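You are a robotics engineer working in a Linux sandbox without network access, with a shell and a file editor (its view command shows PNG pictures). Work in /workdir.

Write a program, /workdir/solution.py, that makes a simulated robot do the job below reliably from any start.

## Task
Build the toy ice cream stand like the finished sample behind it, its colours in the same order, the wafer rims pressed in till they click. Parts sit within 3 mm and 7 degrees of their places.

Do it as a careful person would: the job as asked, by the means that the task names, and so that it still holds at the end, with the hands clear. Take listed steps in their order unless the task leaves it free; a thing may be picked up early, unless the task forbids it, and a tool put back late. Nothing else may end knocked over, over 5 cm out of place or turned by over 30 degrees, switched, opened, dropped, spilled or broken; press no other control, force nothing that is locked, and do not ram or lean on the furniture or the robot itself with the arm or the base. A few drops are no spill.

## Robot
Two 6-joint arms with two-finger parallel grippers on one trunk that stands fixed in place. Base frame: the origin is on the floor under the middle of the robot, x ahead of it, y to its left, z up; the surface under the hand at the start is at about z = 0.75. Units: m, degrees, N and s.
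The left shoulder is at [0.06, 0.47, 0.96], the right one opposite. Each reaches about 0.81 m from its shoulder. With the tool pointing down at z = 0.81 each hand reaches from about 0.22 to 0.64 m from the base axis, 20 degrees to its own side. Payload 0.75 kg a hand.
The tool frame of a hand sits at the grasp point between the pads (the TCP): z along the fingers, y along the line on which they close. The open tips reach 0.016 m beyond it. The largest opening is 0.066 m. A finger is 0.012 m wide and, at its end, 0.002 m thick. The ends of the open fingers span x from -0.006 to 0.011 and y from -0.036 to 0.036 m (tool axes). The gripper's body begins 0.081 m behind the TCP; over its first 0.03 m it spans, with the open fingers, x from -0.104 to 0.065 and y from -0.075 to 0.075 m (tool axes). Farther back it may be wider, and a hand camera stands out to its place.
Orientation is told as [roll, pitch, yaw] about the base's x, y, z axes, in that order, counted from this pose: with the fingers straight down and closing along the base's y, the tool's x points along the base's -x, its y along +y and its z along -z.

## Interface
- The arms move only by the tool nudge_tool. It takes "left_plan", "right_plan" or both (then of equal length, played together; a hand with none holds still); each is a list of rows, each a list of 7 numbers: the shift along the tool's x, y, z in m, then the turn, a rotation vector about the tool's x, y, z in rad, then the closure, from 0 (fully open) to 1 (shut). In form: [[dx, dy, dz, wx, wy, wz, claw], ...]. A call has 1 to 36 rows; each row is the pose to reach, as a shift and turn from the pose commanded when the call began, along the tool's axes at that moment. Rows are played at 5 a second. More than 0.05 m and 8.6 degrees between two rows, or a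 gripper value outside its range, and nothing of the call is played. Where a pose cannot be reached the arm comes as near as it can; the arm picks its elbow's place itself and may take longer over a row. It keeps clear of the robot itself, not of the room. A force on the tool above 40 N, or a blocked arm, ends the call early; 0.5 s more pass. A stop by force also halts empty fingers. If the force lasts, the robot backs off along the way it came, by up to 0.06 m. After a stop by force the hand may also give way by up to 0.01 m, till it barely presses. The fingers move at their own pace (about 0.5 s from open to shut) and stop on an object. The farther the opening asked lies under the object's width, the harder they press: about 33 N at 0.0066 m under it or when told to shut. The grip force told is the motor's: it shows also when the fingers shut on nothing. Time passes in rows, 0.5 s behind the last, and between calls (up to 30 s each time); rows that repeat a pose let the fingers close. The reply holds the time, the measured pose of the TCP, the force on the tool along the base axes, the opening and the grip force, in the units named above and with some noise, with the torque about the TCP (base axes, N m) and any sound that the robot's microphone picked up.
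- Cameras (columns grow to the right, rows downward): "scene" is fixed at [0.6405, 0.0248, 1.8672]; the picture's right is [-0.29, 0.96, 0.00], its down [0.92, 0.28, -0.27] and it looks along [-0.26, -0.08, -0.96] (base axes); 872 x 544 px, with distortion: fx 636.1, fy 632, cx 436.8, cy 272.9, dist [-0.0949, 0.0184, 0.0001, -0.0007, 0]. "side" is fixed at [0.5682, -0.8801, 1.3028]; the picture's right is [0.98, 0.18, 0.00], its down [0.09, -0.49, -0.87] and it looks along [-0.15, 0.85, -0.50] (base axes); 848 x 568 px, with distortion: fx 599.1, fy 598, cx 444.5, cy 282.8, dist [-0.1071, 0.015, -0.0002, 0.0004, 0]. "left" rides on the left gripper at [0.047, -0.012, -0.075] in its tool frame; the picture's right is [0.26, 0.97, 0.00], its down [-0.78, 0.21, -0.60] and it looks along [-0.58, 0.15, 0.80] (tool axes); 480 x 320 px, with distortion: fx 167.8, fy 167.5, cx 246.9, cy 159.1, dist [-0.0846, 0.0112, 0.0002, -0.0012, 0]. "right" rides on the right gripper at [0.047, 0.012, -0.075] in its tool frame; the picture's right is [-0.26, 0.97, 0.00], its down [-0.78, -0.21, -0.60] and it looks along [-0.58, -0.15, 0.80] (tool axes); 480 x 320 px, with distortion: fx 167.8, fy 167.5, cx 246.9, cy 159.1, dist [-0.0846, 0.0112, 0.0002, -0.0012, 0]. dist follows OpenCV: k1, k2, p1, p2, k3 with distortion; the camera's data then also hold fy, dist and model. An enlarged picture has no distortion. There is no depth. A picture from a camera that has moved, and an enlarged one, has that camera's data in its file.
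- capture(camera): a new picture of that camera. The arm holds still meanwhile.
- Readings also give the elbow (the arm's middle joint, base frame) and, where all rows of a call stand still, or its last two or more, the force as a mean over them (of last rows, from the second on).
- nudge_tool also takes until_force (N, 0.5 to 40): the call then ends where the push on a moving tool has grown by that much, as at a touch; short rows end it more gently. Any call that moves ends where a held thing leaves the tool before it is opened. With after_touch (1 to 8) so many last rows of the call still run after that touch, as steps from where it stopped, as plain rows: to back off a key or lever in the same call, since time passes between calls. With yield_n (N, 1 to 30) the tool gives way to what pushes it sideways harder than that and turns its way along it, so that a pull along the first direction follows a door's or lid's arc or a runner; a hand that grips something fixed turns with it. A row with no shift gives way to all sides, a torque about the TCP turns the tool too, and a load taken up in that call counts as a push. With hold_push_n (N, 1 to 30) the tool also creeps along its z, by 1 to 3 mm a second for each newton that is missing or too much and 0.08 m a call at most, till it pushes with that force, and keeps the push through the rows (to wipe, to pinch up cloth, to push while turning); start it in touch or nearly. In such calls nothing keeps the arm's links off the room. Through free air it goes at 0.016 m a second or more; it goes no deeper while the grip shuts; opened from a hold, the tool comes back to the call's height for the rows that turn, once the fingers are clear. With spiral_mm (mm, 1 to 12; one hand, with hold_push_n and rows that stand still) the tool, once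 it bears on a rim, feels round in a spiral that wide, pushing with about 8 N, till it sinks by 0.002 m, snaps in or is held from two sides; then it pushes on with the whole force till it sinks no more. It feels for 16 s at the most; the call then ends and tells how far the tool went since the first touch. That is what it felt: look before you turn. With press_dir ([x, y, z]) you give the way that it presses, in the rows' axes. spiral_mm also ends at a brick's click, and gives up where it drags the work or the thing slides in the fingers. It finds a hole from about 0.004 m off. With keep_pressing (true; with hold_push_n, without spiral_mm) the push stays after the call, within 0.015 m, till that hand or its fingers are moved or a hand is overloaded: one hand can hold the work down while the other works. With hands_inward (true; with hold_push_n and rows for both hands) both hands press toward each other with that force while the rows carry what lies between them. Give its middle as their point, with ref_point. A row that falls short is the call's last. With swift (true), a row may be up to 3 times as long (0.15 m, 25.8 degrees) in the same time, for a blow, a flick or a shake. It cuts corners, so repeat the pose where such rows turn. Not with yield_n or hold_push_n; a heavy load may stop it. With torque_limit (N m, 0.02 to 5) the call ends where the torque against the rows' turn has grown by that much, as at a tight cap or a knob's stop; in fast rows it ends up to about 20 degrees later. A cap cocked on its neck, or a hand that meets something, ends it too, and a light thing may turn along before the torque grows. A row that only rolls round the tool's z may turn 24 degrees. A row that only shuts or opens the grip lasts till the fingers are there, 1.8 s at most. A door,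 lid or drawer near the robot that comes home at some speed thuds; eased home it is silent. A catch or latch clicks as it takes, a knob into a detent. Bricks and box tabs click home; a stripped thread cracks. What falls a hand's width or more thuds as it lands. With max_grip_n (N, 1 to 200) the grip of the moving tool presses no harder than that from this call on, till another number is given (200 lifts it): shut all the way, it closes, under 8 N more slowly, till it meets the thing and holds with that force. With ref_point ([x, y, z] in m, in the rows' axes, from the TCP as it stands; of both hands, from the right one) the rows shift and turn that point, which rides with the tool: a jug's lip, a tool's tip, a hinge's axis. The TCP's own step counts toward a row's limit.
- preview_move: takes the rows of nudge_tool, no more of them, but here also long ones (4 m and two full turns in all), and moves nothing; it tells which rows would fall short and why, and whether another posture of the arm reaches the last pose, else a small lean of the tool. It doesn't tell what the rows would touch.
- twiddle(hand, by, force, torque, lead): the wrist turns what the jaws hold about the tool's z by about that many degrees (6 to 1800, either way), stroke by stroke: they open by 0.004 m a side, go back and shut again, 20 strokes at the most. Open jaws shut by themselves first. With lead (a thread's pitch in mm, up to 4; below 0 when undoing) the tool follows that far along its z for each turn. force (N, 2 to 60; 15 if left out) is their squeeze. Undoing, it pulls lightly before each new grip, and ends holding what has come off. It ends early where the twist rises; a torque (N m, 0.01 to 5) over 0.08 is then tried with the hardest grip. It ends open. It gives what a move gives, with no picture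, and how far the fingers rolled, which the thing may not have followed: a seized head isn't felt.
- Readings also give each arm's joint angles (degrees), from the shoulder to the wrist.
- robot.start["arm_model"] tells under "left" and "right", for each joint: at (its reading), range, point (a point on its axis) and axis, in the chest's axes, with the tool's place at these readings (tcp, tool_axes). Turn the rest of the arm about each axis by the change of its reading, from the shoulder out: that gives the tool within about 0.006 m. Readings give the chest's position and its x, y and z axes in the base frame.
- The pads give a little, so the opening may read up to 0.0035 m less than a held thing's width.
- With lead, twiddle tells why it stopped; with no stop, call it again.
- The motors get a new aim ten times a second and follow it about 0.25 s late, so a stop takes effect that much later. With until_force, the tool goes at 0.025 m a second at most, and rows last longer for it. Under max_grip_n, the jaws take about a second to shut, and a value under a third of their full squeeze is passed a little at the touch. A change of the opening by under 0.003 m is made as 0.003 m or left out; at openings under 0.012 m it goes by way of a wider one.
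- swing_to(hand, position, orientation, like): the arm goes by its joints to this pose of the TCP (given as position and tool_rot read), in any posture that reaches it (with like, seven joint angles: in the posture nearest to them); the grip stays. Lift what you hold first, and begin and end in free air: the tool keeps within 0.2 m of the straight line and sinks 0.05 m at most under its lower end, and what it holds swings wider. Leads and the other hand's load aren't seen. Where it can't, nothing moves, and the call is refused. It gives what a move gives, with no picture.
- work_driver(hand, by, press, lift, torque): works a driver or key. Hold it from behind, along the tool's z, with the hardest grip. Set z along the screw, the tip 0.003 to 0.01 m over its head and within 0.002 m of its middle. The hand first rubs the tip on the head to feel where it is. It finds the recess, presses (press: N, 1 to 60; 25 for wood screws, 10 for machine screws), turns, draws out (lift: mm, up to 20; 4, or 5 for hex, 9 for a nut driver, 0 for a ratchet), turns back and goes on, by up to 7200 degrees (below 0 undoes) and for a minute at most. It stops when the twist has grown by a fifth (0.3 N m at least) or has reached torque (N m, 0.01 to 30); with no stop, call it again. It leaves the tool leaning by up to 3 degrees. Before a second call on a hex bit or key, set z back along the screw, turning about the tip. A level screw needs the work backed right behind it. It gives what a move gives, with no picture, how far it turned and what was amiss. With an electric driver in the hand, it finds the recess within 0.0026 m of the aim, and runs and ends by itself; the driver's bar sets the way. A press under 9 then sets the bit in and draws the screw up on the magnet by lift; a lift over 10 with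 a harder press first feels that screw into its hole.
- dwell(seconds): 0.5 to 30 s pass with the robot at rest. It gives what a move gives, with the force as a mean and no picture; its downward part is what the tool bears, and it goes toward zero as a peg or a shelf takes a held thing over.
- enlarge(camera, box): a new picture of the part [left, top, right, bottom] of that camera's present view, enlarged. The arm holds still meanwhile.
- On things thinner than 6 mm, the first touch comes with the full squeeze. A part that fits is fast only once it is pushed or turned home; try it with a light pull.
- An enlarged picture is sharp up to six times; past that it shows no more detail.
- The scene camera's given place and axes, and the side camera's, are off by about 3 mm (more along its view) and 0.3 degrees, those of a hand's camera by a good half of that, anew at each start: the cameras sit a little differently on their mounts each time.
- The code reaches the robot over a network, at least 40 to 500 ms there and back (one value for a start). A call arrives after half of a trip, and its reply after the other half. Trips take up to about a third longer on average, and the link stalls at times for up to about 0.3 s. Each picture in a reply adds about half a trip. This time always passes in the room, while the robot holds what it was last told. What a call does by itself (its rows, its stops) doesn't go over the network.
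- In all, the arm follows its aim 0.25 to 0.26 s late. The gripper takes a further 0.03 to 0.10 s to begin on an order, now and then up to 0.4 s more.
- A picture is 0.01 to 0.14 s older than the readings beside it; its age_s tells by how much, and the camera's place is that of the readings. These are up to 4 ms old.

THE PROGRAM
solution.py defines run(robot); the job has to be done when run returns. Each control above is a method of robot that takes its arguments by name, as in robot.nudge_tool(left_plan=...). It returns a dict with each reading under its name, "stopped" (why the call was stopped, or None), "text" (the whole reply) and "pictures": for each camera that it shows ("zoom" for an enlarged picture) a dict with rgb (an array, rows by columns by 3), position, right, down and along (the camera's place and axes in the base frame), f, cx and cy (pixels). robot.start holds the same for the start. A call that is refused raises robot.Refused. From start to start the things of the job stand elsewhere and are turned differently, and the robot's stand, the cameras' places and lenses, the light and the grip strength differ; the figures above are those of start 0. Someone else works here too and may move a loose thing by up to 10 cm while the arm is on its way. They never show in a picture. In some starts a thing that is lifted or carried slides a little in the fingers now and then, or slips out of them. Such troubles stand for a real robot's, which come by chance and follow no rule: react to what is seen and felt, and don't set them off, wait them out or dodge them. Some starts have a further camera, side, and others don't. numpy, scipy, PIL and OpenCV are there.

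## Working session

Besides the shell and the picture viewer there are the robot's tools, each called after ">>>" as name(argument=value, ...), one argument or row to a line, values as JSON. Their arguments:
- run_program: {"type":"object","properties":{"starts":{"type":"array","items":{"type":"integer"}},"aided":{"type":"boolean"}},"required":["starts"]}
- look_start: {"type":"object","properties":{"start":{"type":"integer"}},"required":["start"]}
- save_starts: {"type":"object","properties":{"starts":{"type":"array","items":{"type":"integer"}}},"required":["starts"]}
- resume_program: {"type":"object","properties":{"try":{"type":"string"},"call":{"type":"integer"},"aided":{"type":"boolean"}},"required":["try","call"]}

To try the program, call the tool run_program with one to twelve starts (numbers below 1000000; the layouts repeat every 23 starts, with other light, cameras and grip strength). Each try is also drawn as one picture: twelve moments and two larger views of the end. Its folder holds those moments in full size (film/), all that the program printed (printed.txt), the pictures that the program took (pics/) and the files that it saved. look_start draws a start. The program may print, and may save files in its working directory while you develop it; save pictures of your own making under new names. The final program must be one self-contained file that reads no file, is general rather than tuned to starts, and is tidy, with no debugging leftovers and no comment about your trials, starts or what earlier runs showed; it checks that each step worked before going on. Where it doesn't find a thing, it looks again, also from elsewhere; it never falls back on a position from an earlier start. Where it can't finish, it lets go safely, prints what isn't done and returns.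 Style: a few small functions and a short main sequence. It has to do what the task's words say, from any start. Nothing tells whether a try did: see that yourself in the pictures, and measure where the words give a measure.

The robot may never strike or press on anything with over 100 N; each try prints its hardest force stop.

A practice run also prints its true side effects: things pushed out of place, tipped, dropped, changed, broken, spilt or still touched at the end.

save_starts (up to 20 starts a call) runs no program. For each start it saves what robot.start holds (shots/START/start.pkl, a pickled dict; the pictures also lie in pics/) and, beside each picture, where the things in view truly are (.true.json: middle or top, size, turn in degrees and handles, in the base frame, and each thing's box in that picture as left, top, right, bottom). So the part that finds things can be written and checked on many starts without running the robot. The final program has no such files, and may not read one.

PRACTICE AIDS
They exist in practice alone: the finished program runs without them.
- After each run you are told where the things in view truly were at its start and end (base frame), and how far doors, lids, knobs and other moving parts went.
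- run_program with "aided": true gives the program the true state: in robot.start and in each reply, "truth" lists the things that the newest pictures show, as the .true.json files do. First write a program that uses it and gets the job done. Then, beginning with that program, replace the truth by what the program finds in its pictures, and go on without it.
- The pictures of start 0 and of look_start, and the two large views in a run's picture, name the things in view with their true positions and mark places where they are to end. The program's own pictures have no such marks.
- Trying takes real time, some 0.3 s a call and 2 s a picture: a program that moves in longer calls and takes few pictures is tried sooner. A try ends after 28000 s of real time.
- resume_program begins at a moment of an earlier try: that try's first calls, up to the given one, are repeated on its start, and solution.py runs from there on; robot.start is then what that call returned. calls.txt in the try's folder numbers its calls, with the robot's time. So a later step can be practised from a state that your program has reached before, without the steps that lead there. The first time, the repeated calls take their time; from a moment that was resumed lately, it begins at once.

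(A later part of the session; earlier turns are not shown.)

```bash
cd /workdir; mkdir -p tools v; cat > tools/mont.py <<'E'
import sys, cv2, numpy as np
def mont(files, cols, out, scale=1.0):
    ims=[cv2.imread(f) if isinstance(f,str) else f for f in files]
    ims=[cv2.resize(i,None,fx=scale,fy=scale,interpolation=cv2.INTER_AREA if scale<1 else cv2.INTER_CUBIC) for i in ims]
    h=max(i.shape[0] for i in ims); w=max(i.shape[1] for i in ims)
    rows=(len(ims)+cols-1)//cols
    M=np.zeros((rows*h,cols*w,3),np.uint8)
    for k,i in enumerate(ims):
        M[k//cols*h:k//cols*h+i.shape[0],k%cols*w:k%cols*w+i.shape[1]]=i
    cv2.imwrite(out,M)
if __name__=='__main__':
    mont(sys.argv[4:],int(sys.argv[2]),sys.argv[1],float(sys.argv[3]))
E
python3 tools/mont.py v/a.png 2 1 shots/{2,3,4,5,6,7}/pics/000_scene.png
python3 tools/mont.py v/b.png 2 1 shots/{8,9,10,11,12,13}/pics/000_scene.png
python3 tools/mont.py v/c.png 2 1 shots/{14,15,16,17,18,19}/pics/000_scene.png
python3 - <<'E'
import json
for s in range(20):
    t=json.load(open(f'/workdir/shots/{s}/pics/000_scene.true.json'))['things']
    c=json.load(open(f'/workdir/shots/{s}/pics/000_scene.json'))
    print('==',s,c['position'],c['f'])
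    for o in t: print('  ',o['name'],o['centre'],o['size'],o['yaw'],o['tilt'])
E
```

```text
== 0 [0.6405, 0.0248, 1.8672] 636.1
   stand base [0.456, 0.017, 0.758] [0.26, 0.092, 0.016] -91.0 0
   cone deck [0.304, 0.002, 0.755] [0.244, 0.056, 0.01] -100.0 0
   stand pillar [0.29, -0.254, 0.79] [0.028, 0.024, 0.08] -143.0 0
   stand pillar [0.566, -0.04, 0.79] [0.028, 0.024, 0.08] 23.0 0
   wafer cone [0.455, 0.173, 0.762] [0.055, 0.048, 0.07] -136.0 72
   ice cream scoop [0.624, -0.232, 0.776] [0.047, 0.047, 0.052] 83.0 0
   wafer cone [0.317, 0.335, 0.762] [0.055, 0.048, 0.07] -141.0 72
   ice cream scoop [0.385, -0.234, 0.776] [0.047, 0.047, 0.052] 8.0 0
   wafer cone [0.417, 0.389, 0.762] [0.055, 0.048, 0.07] -21.0 72
   ice cream scoop [0.598, -0.411, 0.776] [0.047, 0.047, 0.052] -85.0 0
   wafer rim [0.376, 0.404, 0.758] [0.059, 0.051, 0.017] -98.0 0
   wafer rim [0.381, 0.318, 0.758] [0.059, 0.051, 0.017] -85.0 0
   wafer rim [0.348, 0.232, 0.758] [0.059, 0.051, 0.017] -69.0 0
   wooden cone stand [0.491, 0.316, 0.783] [0.216, 0.084, 0.066] -91.0 0
   peg board [0.487, -0.3, 0.759] [0.216, 0.064, 0.019] -90.0 0
== 1 [0.3062, 0.0047, 1.819] 549.2
   stand base [0.507, 0.05, 0.758] [0.26, 0.092, 0.016] -90.0 0
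   cone deck [0.371, 0.115, 0.755] [0.244, 0.056, 0.01] -72.0 0
   stand pillar [0.457, -0.188, 0.79] [0.028, 0.024, 0.08] 106.0 0
   stand pillar [0.613, -0.309, 0.79] [0.028, 0.024, 0.08] 63.0 0
   wafer cone [0.335, 0.372, 0.767] [0.055, 0.048, 0.07] -31.0 62
   ice cream scoop [0.314, -0.137, 0.776] [0.047, 0.047, 0.052] 117.0 0
   wafer cone [0.348, 0.166, 0.772] [0.055, 0.048, 0.07] -65.0 72
   ice cream scoop [0.635, -0.065, 0.776] [0.047, 0.047, 0.052] 22.0 0
   wafer cone [0.552, 0.302, 0.779] [0.055, 0.048, 0.07] 84.0 72
   ice cream scoop [0.617, 0.107, 0.776] [0.047, 0.047, 0.052] -142.0 0
   wafer rim [0.397, 0.394, 0.758] [0.059, 0.051, 0.017] -125.0 0
   wafer rim [0.35, 0.317, 0.758] [0.059, 0.051, 0.017] -115.0 0
   wafer rim [0.521, 0.317, 0.759] [0.059, 0.051, 0.017] -84.0 0
   wooden cone stand [0.647, 0.375, 0.783] [0.216, 0.084, 0.066] -103.0 0
   peg board [0.537, -0.25, 0.759] [0.216, 0.064, 0.019] -90.0 0
== 2 [0.638, 0.2701, 1.8047] 548.4
   stand base [0.527, -0.072, 0.758] [0.26, 0.092, 0.016] -81.0 0
   cone deck [0.322, -0.121, 0.755] [0.244, 0.056, 0.01] -66.0 0
   stand pillar [0.709, -0.233, 0.79] [0.028, 0.024, 0.08] 97.0 0
   stand pillar [0.438, -0.272, 0.79] [0.028, 0.024, 0.08] 161.0 0
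   wafer cone [0.335, 0.219, 0.762] [0.055, 0.048, 0.07] 5.0 72
   ice cream scoop [0.617, -0.316, 0.776] [0.047, 0.047, 0.052] -10.0 0
   wafer cone [0.385, -0.038, 0.762] [0.055, 0.048, 0.07] -175.0 72
   ice cream scoop [0.292, -0.385, 0.776] [0.047, 0.047, 0.052] 99.0 0
   wafer cone [0.522, 0.18, 0.762] [0.055, 0.048, 0.07] 31.0 72
   ice cream scoop [0.64, -0.445, 0.776] [0.047, 0.047, 0.052] -110.0 0
   wafer rim [0.394, 0.343, 0.758] [0.059, 0.051, 0.017] -90.0 0
   wafer rim [0.504, 0.285, 0.758] [0.059, 0.051, 0.017] -104.0 0
   wafer rim [0.486, 0.155, 0.758] [0.059, 0.051, 0.017] -71.0 0
   wooden cone stand [0.598, 0.238, 0.783] [0.216, 0.084, 0.066] -91.0 0
   peg board [0.537, -0.35, 0.759] [0.216, 0.064, 0.019] -90.0 0
== 3 [0.5684, 0.2651, 2.1518] 675.6
   stand base [0.541, 0.011, 0.758] [0.26, 0.092, 0.016] -88.0 0
   cone deck [0.385, 0.068, 0.755] [0.244, 0.056, 0.01] -90.0 0
   stand pillar [0.281, -0.047, 0.79] [0.028, 0.024, 0.08] -171.0 0
   stand pillar [0.448, -0.114, 0.79] [0.028, 0.024, 0.08] -5.0 0
   wafer cone [0.352, 0.369, 0.762] [0.055, 0.048, 0.07] -105.0 72
   ice cream scoop [0.649, -0.156, 0.776] [0.047, 0.047, 0.052] 76.0 0
   wafer cone [0.624, 0.252, 0.762] [0.055, 0.048, 0.07] 173.0 72
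   ice cream scoop [0.431, -0.319, 0.776] [0.047, 0.047, 0.052] -15.0 0
   wafer cone [0.456, 0.145, 0.762] [0.055, 0.048, 0.07] 11.0 72
   ice cream scoop [0.345, -0.167, 0.776] [0.047, 0.047, 0.052] -80.0 0
   wafer rim [0.29, 0.41, 0.758] [0.059, 0.051, 0.017] -125.0 0
   wafer rim [0.433, 0.352, 0.758] [0.059, 0.051, 0.017] -80.0 0
   wafer rim [0.405, 0.243, 0.758] [0.059, 0.051, 0.017] -67.0 0
   peg board [0.537, -0.25, 0.759] [0.216, 0.064, 0.019] -90.0 0
   wooden cone stand [0.537, 0.35, 0.783] [0.216, 0.084, 0.066] -90.0 0
== 4 [0.6404, -0.1938, 1.7802] 571.4
   stand base [0.547, 0.036, 0.758] [0.26, 0.092, 0.016] -84.0 0
   cone deck [0.398, 0.088, 0.755] [0.244, 0.056, 0.01] -80.0 0
   stand pillar [0.712, -0.131, 0.79] [0.028, 0.024, 0.08] 88.0 0
   stand pillar [0.425, -0.268, 0.79] [0.028, 0.024, 0.08] -69.0 0
   wafer cone [0.248, 0.331, 0.762] [0.055, 0.048, 0.07] 57.0 72
   ice cream scoop [0.346, -0.088, 0.776] [0.047, 0.047, 0.052] -90.0 0
   wafer cone [0.635, 0.359, 0.762] [0.055, 0.048, 0.07] -169.0 72
   ice cream scoop [0.422, -0.362, 0.776] [0.047, 0.047, 0.052] 92.0 0
   wafer cone [0.485, 0.05, 0.763] [0.055, 0.048, 0.07] 154.0 70
   ice cream scoop [0.36, -0.166, 0.776] [0.047, 0.047, 0.052] -44.0 0
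   wafer rim [0.401, 0.376, 0.758] [0.059, 0.051, 0.017] -113.0 0
   wafer rim [0.311, 0.352, 0.758] [0.059, 0.051, 0.017] -56.0 0
   wafer rim [0.405, 0.267, 0.758] [0.059, 0.051, 0.017] -70.0 0
   wooden cone stand [0.537, 0.35, 0.783] [0.216, 0.084, 0.066] -90.0 0
   peg board [0.537, -0.25, 0.759] [0.216, 0.064, 0.019] -90.0 0
== 5 [0.5562, -0.1199, 1.8332] 642.7
   stand base [0.528, 0.044, 0.758] [0.26, 0.092, 0.016] -90.0 0
   cone deck [0.354, 0.036, 0.755] [0.244, 0.056, 0.01] 65.0 0
   stand pillar [0.659, -0.02, 0.79] [0.028, 0.024, 0.08] -114.0 0
   stand pillar [0.451, -0.388, 0.79] [0.028, 0.024, 0.08] -87.0 0
   wafer cone [0.375, 0.276, 0.762] [0.055, 0.048, 0.07] 152.0 72
   ice cream scoop [0.377, -0.247, 0.774] [0.047, 0.047, 0.052] -61.0 116
   wafer cone [0.541, 0.199, 0.79] [0.055, 0.048, 0.07] 20.0 45
   ice cream scoop [0.325, -0.326, 0.776] [0.047, 0.047, 0.052] -161.0 0
   wafer cone [0.423, 0.128, 0.772] [0.055, 0.048, 0.07] -81.0 72
   ice cream scoop [0.635, -0.297, 0.776] [0.047, 0.047, 0.052] 154.0 0
   wafer rim [0.283, 0.355, 0.758] [0.059, 0.051, 0.017] 146.0 0
   wafer rim [0.395, 0.37, 0.758] [0.059, 0.051, 0.017] -79.0 0
   wafer rim [0.44, 0.246, 0.758] [0.059, 0.051, 0.017] -83.0 0
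   peg board [0.528, -0.255, 0.759] [0.216, 0.064, 0.019] -94.0 0
   wooden cone stand [0.537, 0.351, 0.783] [0.216, 0.084, 0.066] -90.0 0
== 6 [0.5142, 0.1107, 1.8002] 523.7
   stand base [0.507, 0.05, 0.758] [0.26, 0.092, 0.016] -90.0 0
   cone deck [0.304, 0.064, 0.755] [0.244, 0.056, 0.01] -79.0 0
   stand pillar [0.356, -0.11, 0.79] [0.028, 0.024, 0.08] 100.0 0
   stand pillar [0.289, -0.109, 0.79] [0.028, 0.024, 0.08] 167.0 0
   wafer cone [0.423, 0.188, 0.762] [0.055, 0.048, 0.07] -65.0 72
   ice cream scoop [0.448, -0.339, 0.776] [0.047, 0.047, 0.052] 96.0 0
   wafer cone [0.629, 0.134, 0.762] [0.055, 0.048, 0.07] 75.0 72
   ice cream scoop [0.671, -0.165, 0.776] [0.047, 0.047, 0.052] 54.0 0
   wafer cone [0.432, 0.07, 0.762] [0.055, 0.048, 0.07] -171.0 72
   ice cream scoop [0.425, -0.153, 0.776] [0.047, 0.047, 0.052] 109.0 0
   wafer rim [0.329, 0.389, 0.758] [0.059, 0.051, 0.017] -104.0 0
   wafer rim [0.332, 0.286, 0.758] [0.059, 0.051, 0.017] -88.0 0
   wafer rim [0.427, 0.265, 0.758] [0.059, 0.051, 0.017] -70.0 0
   wooden cone stand [0.537, 0.35, 0.783] [0.216, 0.084, 0.066] -90.0 0
   peg board [0.537, -0.25, 0.759] [0.216, 0.064, 0.019] -90.0 0
== 7 [0.2499, 0.0323, 1.9047] 532.5
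   stand base [0.457, 0.1, 0.758] [0.26, 0.092, 0.016] -90.0 0
   cone deck [0.303, 0.129, 0.755] [0.244, 0.056, 0.01] -87.0 0
   stand pillar [0.559, 0.224, 0.79] [0.028, 0.024, 0.08] 106.0 0
   stand pillar [0.55, -0.045, 0.79] [0.028, 0.024, 0.08] 178.0 0
   wafer cone [0.428, 0.174, 0.778] [0.055, 0.048, 0.07] 11.0 72
   ice cream scoop [0.355, -0.234, 0.776] [0.047, 0.047, 0.052] 108.0 0
   wafer cone [0.199, 0.181, 0.785] [0.055, 0.048, 0.07] -46.0 180
   ice cream scoop [0.335, -0.34, 0.776] [0.047, 0.047, 0.052] -66.0 0
   wafer cone [0.594, 0.045, 0.762] [0.055, 0.048, 0.07] -145.0 72
   ice cream scoop [0.38, -0.085, 0.776] [0.047, 0.047, 0.052] -138.0 0
   wafer rim [0.387, 0.496, 0.758] [0.059, 0.051, 0.017] -57.0 0
   wafer rim [0.335, 0.4, 0.758] [0.059, 0.051, 0.017] -89.0 0
   wafer rim [0.389, 0.29, 0.758] [0.059, 0.051, 0.017] -90.0 0
   wooden cone stand [0.487, 0.4, 0.783] [0.216, 0.084, 0.066] -90.0 0
   crocodile head [0.473, -0.55, 0.768] [0.103, 0.05, 0.036] -85.0 0
   crocodile back [0.377, -0.54, 0.768] [0.17, 0.05, 0.037] -88.0 0
== 8 [0.241, 0.1201, 1.9191] 549.2
   stand base [0.572, 0.17, 0.758] [0.26, 0.092, 0.016] 86.0 0
   cone deck [0.417, 0.135, 0.755] [0.244, 0.056, 0.01] -80.0 0
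   stand pillar [0.261, 0.166, 0.79] [0.028, 0.024, 0.08] 5.0 0
   stand pillar [0.318, -0.127, 0.79] [0.028, 0.024, 0.08] 16.0 0
   wafer cone [0.608, 0.594, 0.762] [0.055, 0.048, 0.07] 94.0 72
   ice cream scoop [0.44, -0.067, 0.776] [0.047, 0.047, 0.052] -162.0 0
   wafer cone [0.402, 0.303, 0.762] [0.055, 0.048, 0.07] 47.0 72
   ice cream scoop [0.643, -0.105, 0.776] [0.047, 0.047, 0.052] 4.0 0
   wafer cone [0.333, 0.221, 0.762] [0.055, 0.048, 0.07] -177.0 72
   ice cream scoop [0.634, -0.261, 0.776] [0.047, 0.047, 0.052] 38.0 0
   wafer rim [0.314, 0.467, 0.758] [0.059, 0.051, 0.017] -99.0 0
   wafer rim [0.41, 0.48, 0.758] [0.059, 0.051, 0.017] -68.0 0
   wafer rim [0.341, 0.371, 0.758] [0.059, 0.051, 0.017] -45.0 0
   wooden cone stand [0.537, 0.45, 0.783] [0.216, 0.084, 0.066] -90.0 0
   peg board [0.537, -0.15, 0.759] [0.216, 0.064, 0.019] -90.0 0
   approved sample [0.752, 0.15, 0.846] [0.29, 0.11, 0.193] -90.0 0
== 9 [0.6238, 0.0654, 1.9583] 630.0
   stand base [0.517, -0.07, 0.758] [0.26, 0.092, 0.016] -90.0 0
   cone deck [0.364, -0.043, 0.755] [0.244, 0.056, 0.01] 70.0 0
   stand pillar [0.62, -0.206, 0.79] [0.028, 0.024, 0.08] -125.0 0
   stand pillar [0.465, -0.299, 0.79] [0.028, 0.024, 0.08] 45.0 0
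   wafer cone [0.404, 0.251, 0.762] [0.055, 0.048, 0.07] -150.0 72
   ice cream scoop [0.694, -0.569, 0.774] [0.047, 0.047, 0.052] 12.0 116
   wafer cone [0.297, 0.199, 0.767] [0.055, 0.048, 0.07] 10.0 62
   ice cream scoop [0.602, -0.27, 0.773] [0.047, 0.047, 0.052] 64.0 38
   wafer cone [0.49, 0.093, 0.762] [0.055, 0.048, 0.07] -106.0 72
   ice cream scoop [0.369, -0.329, 0.776] [0.047, 0.047, 0.052] -64.0 0
   wafer rim [0.404, 0.36, 0.758] [0.059, 0.051, 0.017] -176.0 0
   wafer rim [0.332, 0.248, 0.758] [0.059, 0.051, 0.017] -71.0 0
   wafer rim [0.353, 0.164, 0.758] [0.059, 0.051, 0.017] -55.0 0
   peg board [0.593, -0.364, 0.759] [0.216, 0.064, 0.019] -62.0 0
   wooden cone stand [0.537, 0.25, 0.783] [0.216, 0.084, 0.066] -90.0 0
   approved sample [0.752, -0.05, 0.846] [0.29, 0.11, 0.193] -90.0 0
== 10 [0.4192, 0.1722, 1.9138] 515.7
   stand base [0.507, -0.05, 0.758] [0.26, 0.092, 0.016] -90.0 0
   cone deck [0.632, -0.152, 0.755] [0.244, 0.056, 0.01] 92.0 0
   stand pillar [0.368, -0.399, 0.79] [0.028, 0.024, 0.08] -32.0 0
   stand pillar [0.391, -0.014, 0.79] [0.028, 0.024, 0.08] 123.0 0
   wafer cone [0.637, 0.045, 0.762] [0.055, 0.048, 0.07] 53.0 72
   ice cream scoop [0.567, -0.551, 0.776] [0.047, 0.047, 0.052] -153.0 0
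   wafer cone [0.429, 0.019, 0.762] [0.055, 0.048, 0.07] -138.0 72
   ice cream scoop [0.451, -0.334, 0.776] [0.047, 0.047, 0.052] 78.0 0
   wafer cone [0.357, 0.38, 0.762] [0.055, 0.048, 0.07] 132.0 72
   ice cream scoop [0.335, -0.112, 0.776] [0.047, 0.047, 0.052] -112.0 0
   wafer rim [0.433, 0.349, 0.758] [0.059, 0.051, 0.017] -104.0 0
   wafer rim [0.318, 0.167, 0.758] [0.059, 0.051, 0.017] -174.0 0
   wafer rim [0.406, 0.181, 0.758] [0.059, 0.051, 0.017] -63.0 0
   peg board [0.537, -0.35, 0.759] [0.216, 0.064, 0.019] -90.0 0
   wooden cone stand [0.537, 0.25, 0.783] [0.216, 0.084, 0.066] -90.0 0
== 11 [0.4701, 0.0928, 1.9459] 417.6
   stand base [0.558, -0.029, 0.758] [0.26, 0.092, 0.016] -98.0 0
   cone deck [0.428, -0.056, 0.755] [0.244, 0.056, 0.01] -84.0 0
   stand pillar [0.662, -0.128, 0.79] [0.028, 0.024, 0.08] 158.0 0
   stand pillar [0.291, -0.213, 0.79] [0.028, 0.024, 0.08] 77.0 0
   wafer cone [0.309, 0.231, 0.771] [0.055, 0.048, 0.07] 51.0 55
   ice cream scoop [0.653, -0.443, 0.776] [0.047, 0.047, 0.052] -54.0 0
   wafer cone [0.629, 0.217, 0.762] [0.055, 0.048, 0.07] 135.0 72
   ice cream scoop [0.436, -0.359, 0.776] [0.047, 0.047, 0.052] -26.0 0
   wafer cone [0.641, 0.03, 0.77] [0.055, 0.048, 0.07] -89.0 56
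   ice cream scoop [0.509, -0.245, 0.776] [0.047, 0.047, 0.052] 43.0 0
   wafer rim [0.503, 0.404, 0.758] [0.059, 0.051, 0.017] 35.0 0
   wafer rim [0.362, 0.244, 0.758] [0.059, 0.051, 0.017] -91.0 0
   wafer rim [0.586, 0.231, 0.758] [0.059, 0.051, 0.017] -86.0 0
   peg board [0.587, -0.3, 0.759] [0.216, 0.064, 0.019] -90.0 0
== 12 [0.5957, 0.082, 1.8334] 587.6
   stand base [0.527, 0.054, 0.758] [0.26, 0.092, 0.016] -88.0 0
   cone deck [0.382, 0.045, 0.755] [0.244, 0.056, 0.01] 90.0 0
   stand pillar [0.445, -0.112, 0.79] [0.028, 0.024, 0.08] -61.0 0
   stand pillar [0.294, 0.018, 0.79] [0.028, 0.024, 0.08] -27.0 0
   wafer cone [0.558, 0.209, 0.762] [0.055, 0.048, 0.07] 87.0 72
   ice cream scoop [0.316, -0.18, 0.776] [0.047, 0.047, 0.052] -166.0 0
   wafer cone [0.589, 0.499, 0.762] [0.055, 0.048, 0.07] 109.0 72
   ice cream scoop [0.636, 0.094, 0.776] [0.047, 0.047, 0.052] 168.0 0
   wafer cone [0.381, 0.016, 0.772] [0.055, 0.048, 0.07] -176.0 72
   ice cream scoop [0.418, -0.259, 0.776] [0.047, 0.047, 0.052] 3.0 0
   wafer rim [0.337, 0.431, 0.758] [0.059, 0.051, 0.017] -75.0 0
   wafer rim [0.342, 0.291, 0.758] [0.059, 0.051, 0.017] -108.0 0
   wafer rim [0.429, 0.272, 0.758] [0.059, 0.051, 0.017] -88.0 0
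   wooden cone stand [0.545, 0.355, 0.783] [0.216, 0.084, 0.066] -88.0 0
   peg board [0.537, -0.25, 0.759] [0.216, 0.064, 0.019] -90.0 0
== 13 [0.7501, 0.1307, 2.2411] 675.6
   stand base [0.494, 0.043, 0.758] [0.26, 0.092, 0.016] -90.0 0
   cone deck [0.301, 0.1, 0.755] [0.244, 0.056, 0.01] -93.0 0
   stand pillar [0.622, -0.077, 0.79] [0.028, 0.024, 0.08] 119.0 0
   stand pillar [0.351, -0.223, 0.79] [0.028, 0.024, 0.08] -96.0 0
   wafer cone [0.642, 0.514, 0.762] [0.055, 0.048, 0.07] -35.0 72
   ice cream scoop [0.661, -0.252, 0.776] [0.047, 0.047, 0.052] 78.0 0
   wafer cone [0.347, 0.335, 0.762] [0.055, 0.048, 0.07] -33.0 72
   ice cream scoop [0.577, -0.421, 0.776] [0.047, 0.047, 0.052] 96.0 0
   wafer cone [0.535, 0.058, 0.778] [0.055, 0.048, 0.07] 143.0 72
   ice cream scoop [0.395, -0.139, 0.776] [0.047, 0.047, 0.052] 31.0 0
   wafer rim [0.385, 0.436, 0.758] [0.059, 0.051, 0.017] -109.0 0
   wafer rim [0.454, 0.332, 0.758] [0.059, 0.051, 0.017] -88.0 0
   wafer rim [0.434, 0.246, 0.758] [0.059, 0.051, 0.017] -94.0 0
   wooden cone stand [0.575, 0.385, 0.783] [0.216, 0.084, 0.066] -82.0 0
   peg board [0.537, -0.25, 0.759] [0.216, 0.064, 0.019] -90.0 0
== 14 [0.6277, -0.1527, 1.8066] 555.0
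   stand base [0.513, 0.022, 0.758] [0.26, 0.092, 0.016] -96.0 0
   cone deck [0.384, 0.04, 0.755] [0.244, 0.056, 0.01] 81.0 0
   stand pillar [0.272, 0.011, 0.79] [0.028, 0.024, 0.08] -129.0 0
   stand pillar [0.631, 0.06, 0.79] [0.028, 0.024, 0.08] -151.0 0
   wafer cone [0.366, 0.362, 0.762] [0.055, 0.048, 0.07] -120.0 72
   ice cream scoop [0.674, -0.212, 0.776] [0.047, 0.047, 0.052] -75.0 0
   wafer cone [0.551, 0.174, 0.771] [0.055, 0.048, 0.07] -29.0 86
   ice cream scoop [0.437, -0.395, 0.776] [0.047, 0.047, 0.052] -3.0 0
   wafer cone [0.636, 0.27, 0.762] [0.055, 0.048, 0.07] -65.0 72
   ice cream scoop [0.31, -0.151, 0.776] [0.047, 0.047, 0.052] -96.0 0
   wafer rim [0.428, 0.444, 0.758] [0.059, 0.051, 0.017] -89.0 0
   wafer rim [0.43, 0.35, 0.758] [0.059, 0.051, 0.017] -81.0 0
   wafer rim [0.409, 0.25, 0.758] [0.059, 0.051, 0.017] -62.0 0
   wooden cone stand [0.569, 0.336, 0.783] [0.216, 0.084, 0.066] -113.0 0
   peg board [0.537, -0.25, 0.759] [0.216, 0.064, 0.019] -90.0 0
== 15 [0.6885, 0.1123, 2.2289] 675.6
   stand base [0.508, 0.063, 0.758] [0.26, 0.092, 0.016] -90.0 0
   cone deck [0.329, 0.038, 0.755] [0.244, 0.056, 0.01] -109.0 0
   stand pillar [0.615, -0.027, 0.79] [0.028, 0.024, 0.08] -36.0 0
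   stand pillar [0.469, -0.314, 0.79] [0.028, 0.024, 0.08] 56.0 0
   wafer cone [0.511, 0.537, 0.759] [0.055, 0.048, 0.07] 171.0 69
   ice cream scoop [0.385, -0.163, 0.776] [0.047, 0.047, 0.052] -152.0 0
   wafer cone [0.308, 0.334, 0.762] [0.055, 0.048, 0.07] 175.0 72
   ice cream scoop [0.285, -0.177, 0.776] [0.047, 0.047, 0.052] -74.0 0
   wafer cone [0.5, 0.291, 0.764] [0.055, 0.048, 0.07] 115.0 68
   ice cream scoop [0.646, -0.292, 0.776] [0.047, 0.047, 0.052] 82.0 0
   wafer rim [0.375, 0.438, 0.758] [0.059, 0.051, 0.017] -30.0 0
   wafer rim [0.462, 0.343, 0.758] [0.059, 0.051, 0.017] -95.0 0
   wafer rim [0.446, 0.26, 0.758] [0.059, 0.051, 0.017] -81.0 0
   peg board [0.537, -0.25, 0.759] [0.216, 0.064, 0.019] -90.0 0
   wooden cone stand [0.57, 0.323, 0.783] [0.216, 0.084, 0.066] -101.0 0
== 16 [0.6506, 0.4862, 2.1176] 675.6
   stand base [0.466, 0.065, 0.758] [0.26, 0.092, 0.016] -80.0 0
   cone deck [0.302, -0.08, 0.755] [0.244, 0.056, 0.01] -100.0 0
   stand pillar [0.418, -0.114, 0.79] [0.028, 0.024, 0.08] -157.0 0
   stand pillar [0.66, -0.267, 0.79] [0.028, 0.024, 0.08] 64.0 0
   wafer cone [0.316, 0.414, 0.762] [0.055, 0.048, 0.07] -149.0 72
   ice cream scoop [0.365, -0.31, 0.776] [0.047, 0.047, 0.052] 120.0 0
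   wafer cone [0.507, 0.198, 0.762] [0.055, 0.048, 0.07] 66.0 72
   ice cream scoop [0.664, -0.181, 0.776] [0.047, 0.047, 0.052] 86.0 0
   wafer cone [0.351, 0.206, 0.762] [0.055, 0.048, 0.07] -108.0 72
   ice cream scoop [0.589, -0.153, 0.776] [0.047, 0.047, 0.052] 74.0 0
   wafer rim [0.377, 0.468, 0.758] [0.059, 0.051, 0.017] 33.0 0
   wafer rim [0.346, 0.292, 0.758] [0.059, 0.051, 0.017] -116.0 0
   wafer rim [0.305, 0.217, 0.758] [0.059, 0.051, 0.017] -99.0 0
   wooden cone stand [0.487, 0.35, 0.783] [0.216, 0.084, 0.066] -90.0 0
   peg board [0.487, -0.25, 0.759] [0.216, 0.064, 0.019] -90.0 0
   approved sample [0.702, 0.05, 0.846] [0.29, 0.11, 0.193] -90.0 0
== 17 [0.7161, -0.2037, 2.2263] 675.6
   stand base [0.51, -0.023, 0.758] [0.26, 0.092, 0.016] -92.0 0
   cone deck [0.383, -0.024, 0.755] [0.244, 0.056, 0.01] -92.0 0
   stand pillar [0.306, 0.067, 0.79] [0.028, 0.024, 0.08] -24.0 0
   stand pillar [0.37, -0.262, 0.79] [0.028, 0.024, 0.08] -77.0 0
   wafer cone [0.433, 0.06, 0.762] [0.055, 0.048, 0.07] -161.0 72
   ice cream scoop [0.667, -0.45, 0.776] [0.047, 0.047, 0.052] 30.0 0
   wafer cone [0.34, 0.267, 0.762] [0.055, 0.048, 0.07] 168.0 72
   ice cream scoop [0.636, -0.253, 0.776] [0.047, 0.047, 0.052] -166.0 0
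   wafer cone [0.334, -0.078, 0.768] [0.055, 0.048, 0.07] -137.0 81
   ice cream scoop [0.618, -0.356, 0.776] [0.047, 0.047, 0.052] -145.0 0
   wafer rim [0.446, 0.344, 0.758] [0.059, 0.051, 0.017] -94.0 0
   wafer rim [0.442, 0.258, 0.758] [0.059, 0.051, 0.017] -100.0 0
   wafer rim [0.337, 0.171, 0.758] [0.059, 0.051, 0.017] -90.0 0
   peg board [0.537, -0.35, 0.759] [0.216, 0.064, 0.019] -90.0 0
   wooden cone stand [0.537, 0.25, 0.783] [0.216, 0.084, 0.066] -90.0 0
== 18 [0.5697, 0.2079, 2.1929] 675.6
   stand base [0.507, 0.05, 0.758] [0.26, 0.092, 0.016] -90.0 0
   cone deck [0.321, 0.117, 0.755] [0.244, 0.056, 0.01] 101.0 0
   stand pillar [0.47, -0.297, 0.79] [0.028, 0.024, 0.08] -108.0 0
   stand pillar [0.356, -0.076, 0.79] [0.028, 0.024, 0.08] -128.0 0
   wafer cone [0.51, 0.241, 0.762] [0.055, 0.048, 0.07] 36.0 72
   ice cream scoop [0.544, -0.142, 0.781] [0.047, 0.047, 0.052] 30.0 0
   wafer cone [0.651, 0.338, 0.762] [0.055, 0.048, 0.07] 125.0 72
   ice cream scoop [0.642, 0.011, 0.776] [0.047, 0.047, 0.052] 110.0 0
   wafer cone [0.353, 0.535, 0.762] [0.055, 0.048, 0.07] -174.0 72
   ice cream scoop [0.433, -0.211, 0.776] [0.047, 0.047, 0.052] 68.0 0
   wafer rim [0.349, 0.451, 0.758] [0.059, 0.051, 0.017] -113.0 0
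   wafer rim [0.407, 0.365, 0.758] [0.059, 0.051, 0.017] -86.0 0
   wafer rim [0.457, 0.263, 0.758] [0.059, 0.051, 0.017] -72.0 0
   peg board [0.56, -0.215, 0.759] [0.216, 0.064, 0.019] -77.0 0
   wooden cone stand [0.564, 0.364, 0.783] [0.216, 0.084, 0.066] -82.0 0
== 19 [0.6359, -0.0599, 1.8463] 643.8
   stand base [0.533, -0.01, 0.758] [0.26, 0.092, 0.016] -93.0 0
   cone deck [0.373, -0.014, 0.755] [0.244, 0.056, 0.01] -78.0 0
   stand pillar [0.43, -0.249, 0.79] [0.028, 0.024, 0.08] -102.0 0
   stand pillar [0.335, -0.187, 0.79] [0.028, 0.024, 0.08] -90.0 0
   wafer cone [0.637, 0.331, 0.762] [0.055, 0.048, 0.07] -29.0 72
   ice cream scoop [0.419, -0.366, 0.776] [0.047, 0.047, 0.052] 59.0 0
   wafer cone [0.366, 0.204, 0.762] [0.055, 0.048, 0.07] 114.0 72
   ice cream scoop [0.417, -0.452, 0.776] [0.047, 0.047, 0.052] -128.0 0
   wafer cone [0.598, -0.106, 0.762] [0.055, 0.048, 0.07] -17.0 72
   ice cream scoop [0.613, -0.198, 0.776] [0.047, 0.047, 0.052] 177.0 0
   wafer rim [0.384, 0.348, 0.758] [0.059, 0.051, 0.017] 6.0 0
   wafer rim [0.376, 0.254, 0.758] [0.059, 0.051, 0.017] -76.0 0
   wafer rim [0.39, 0.169, 0.758] [0.059, 0.051, 0.017] -61.0 0
   wooden cone stand [0.576, 0.253, 0.783] [0.216, 0.084, 0.066] -63.0 0
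   peg board [0.537, -0.35, 0.759] [0.216, 0.064, 0.019] -90.0 0
```

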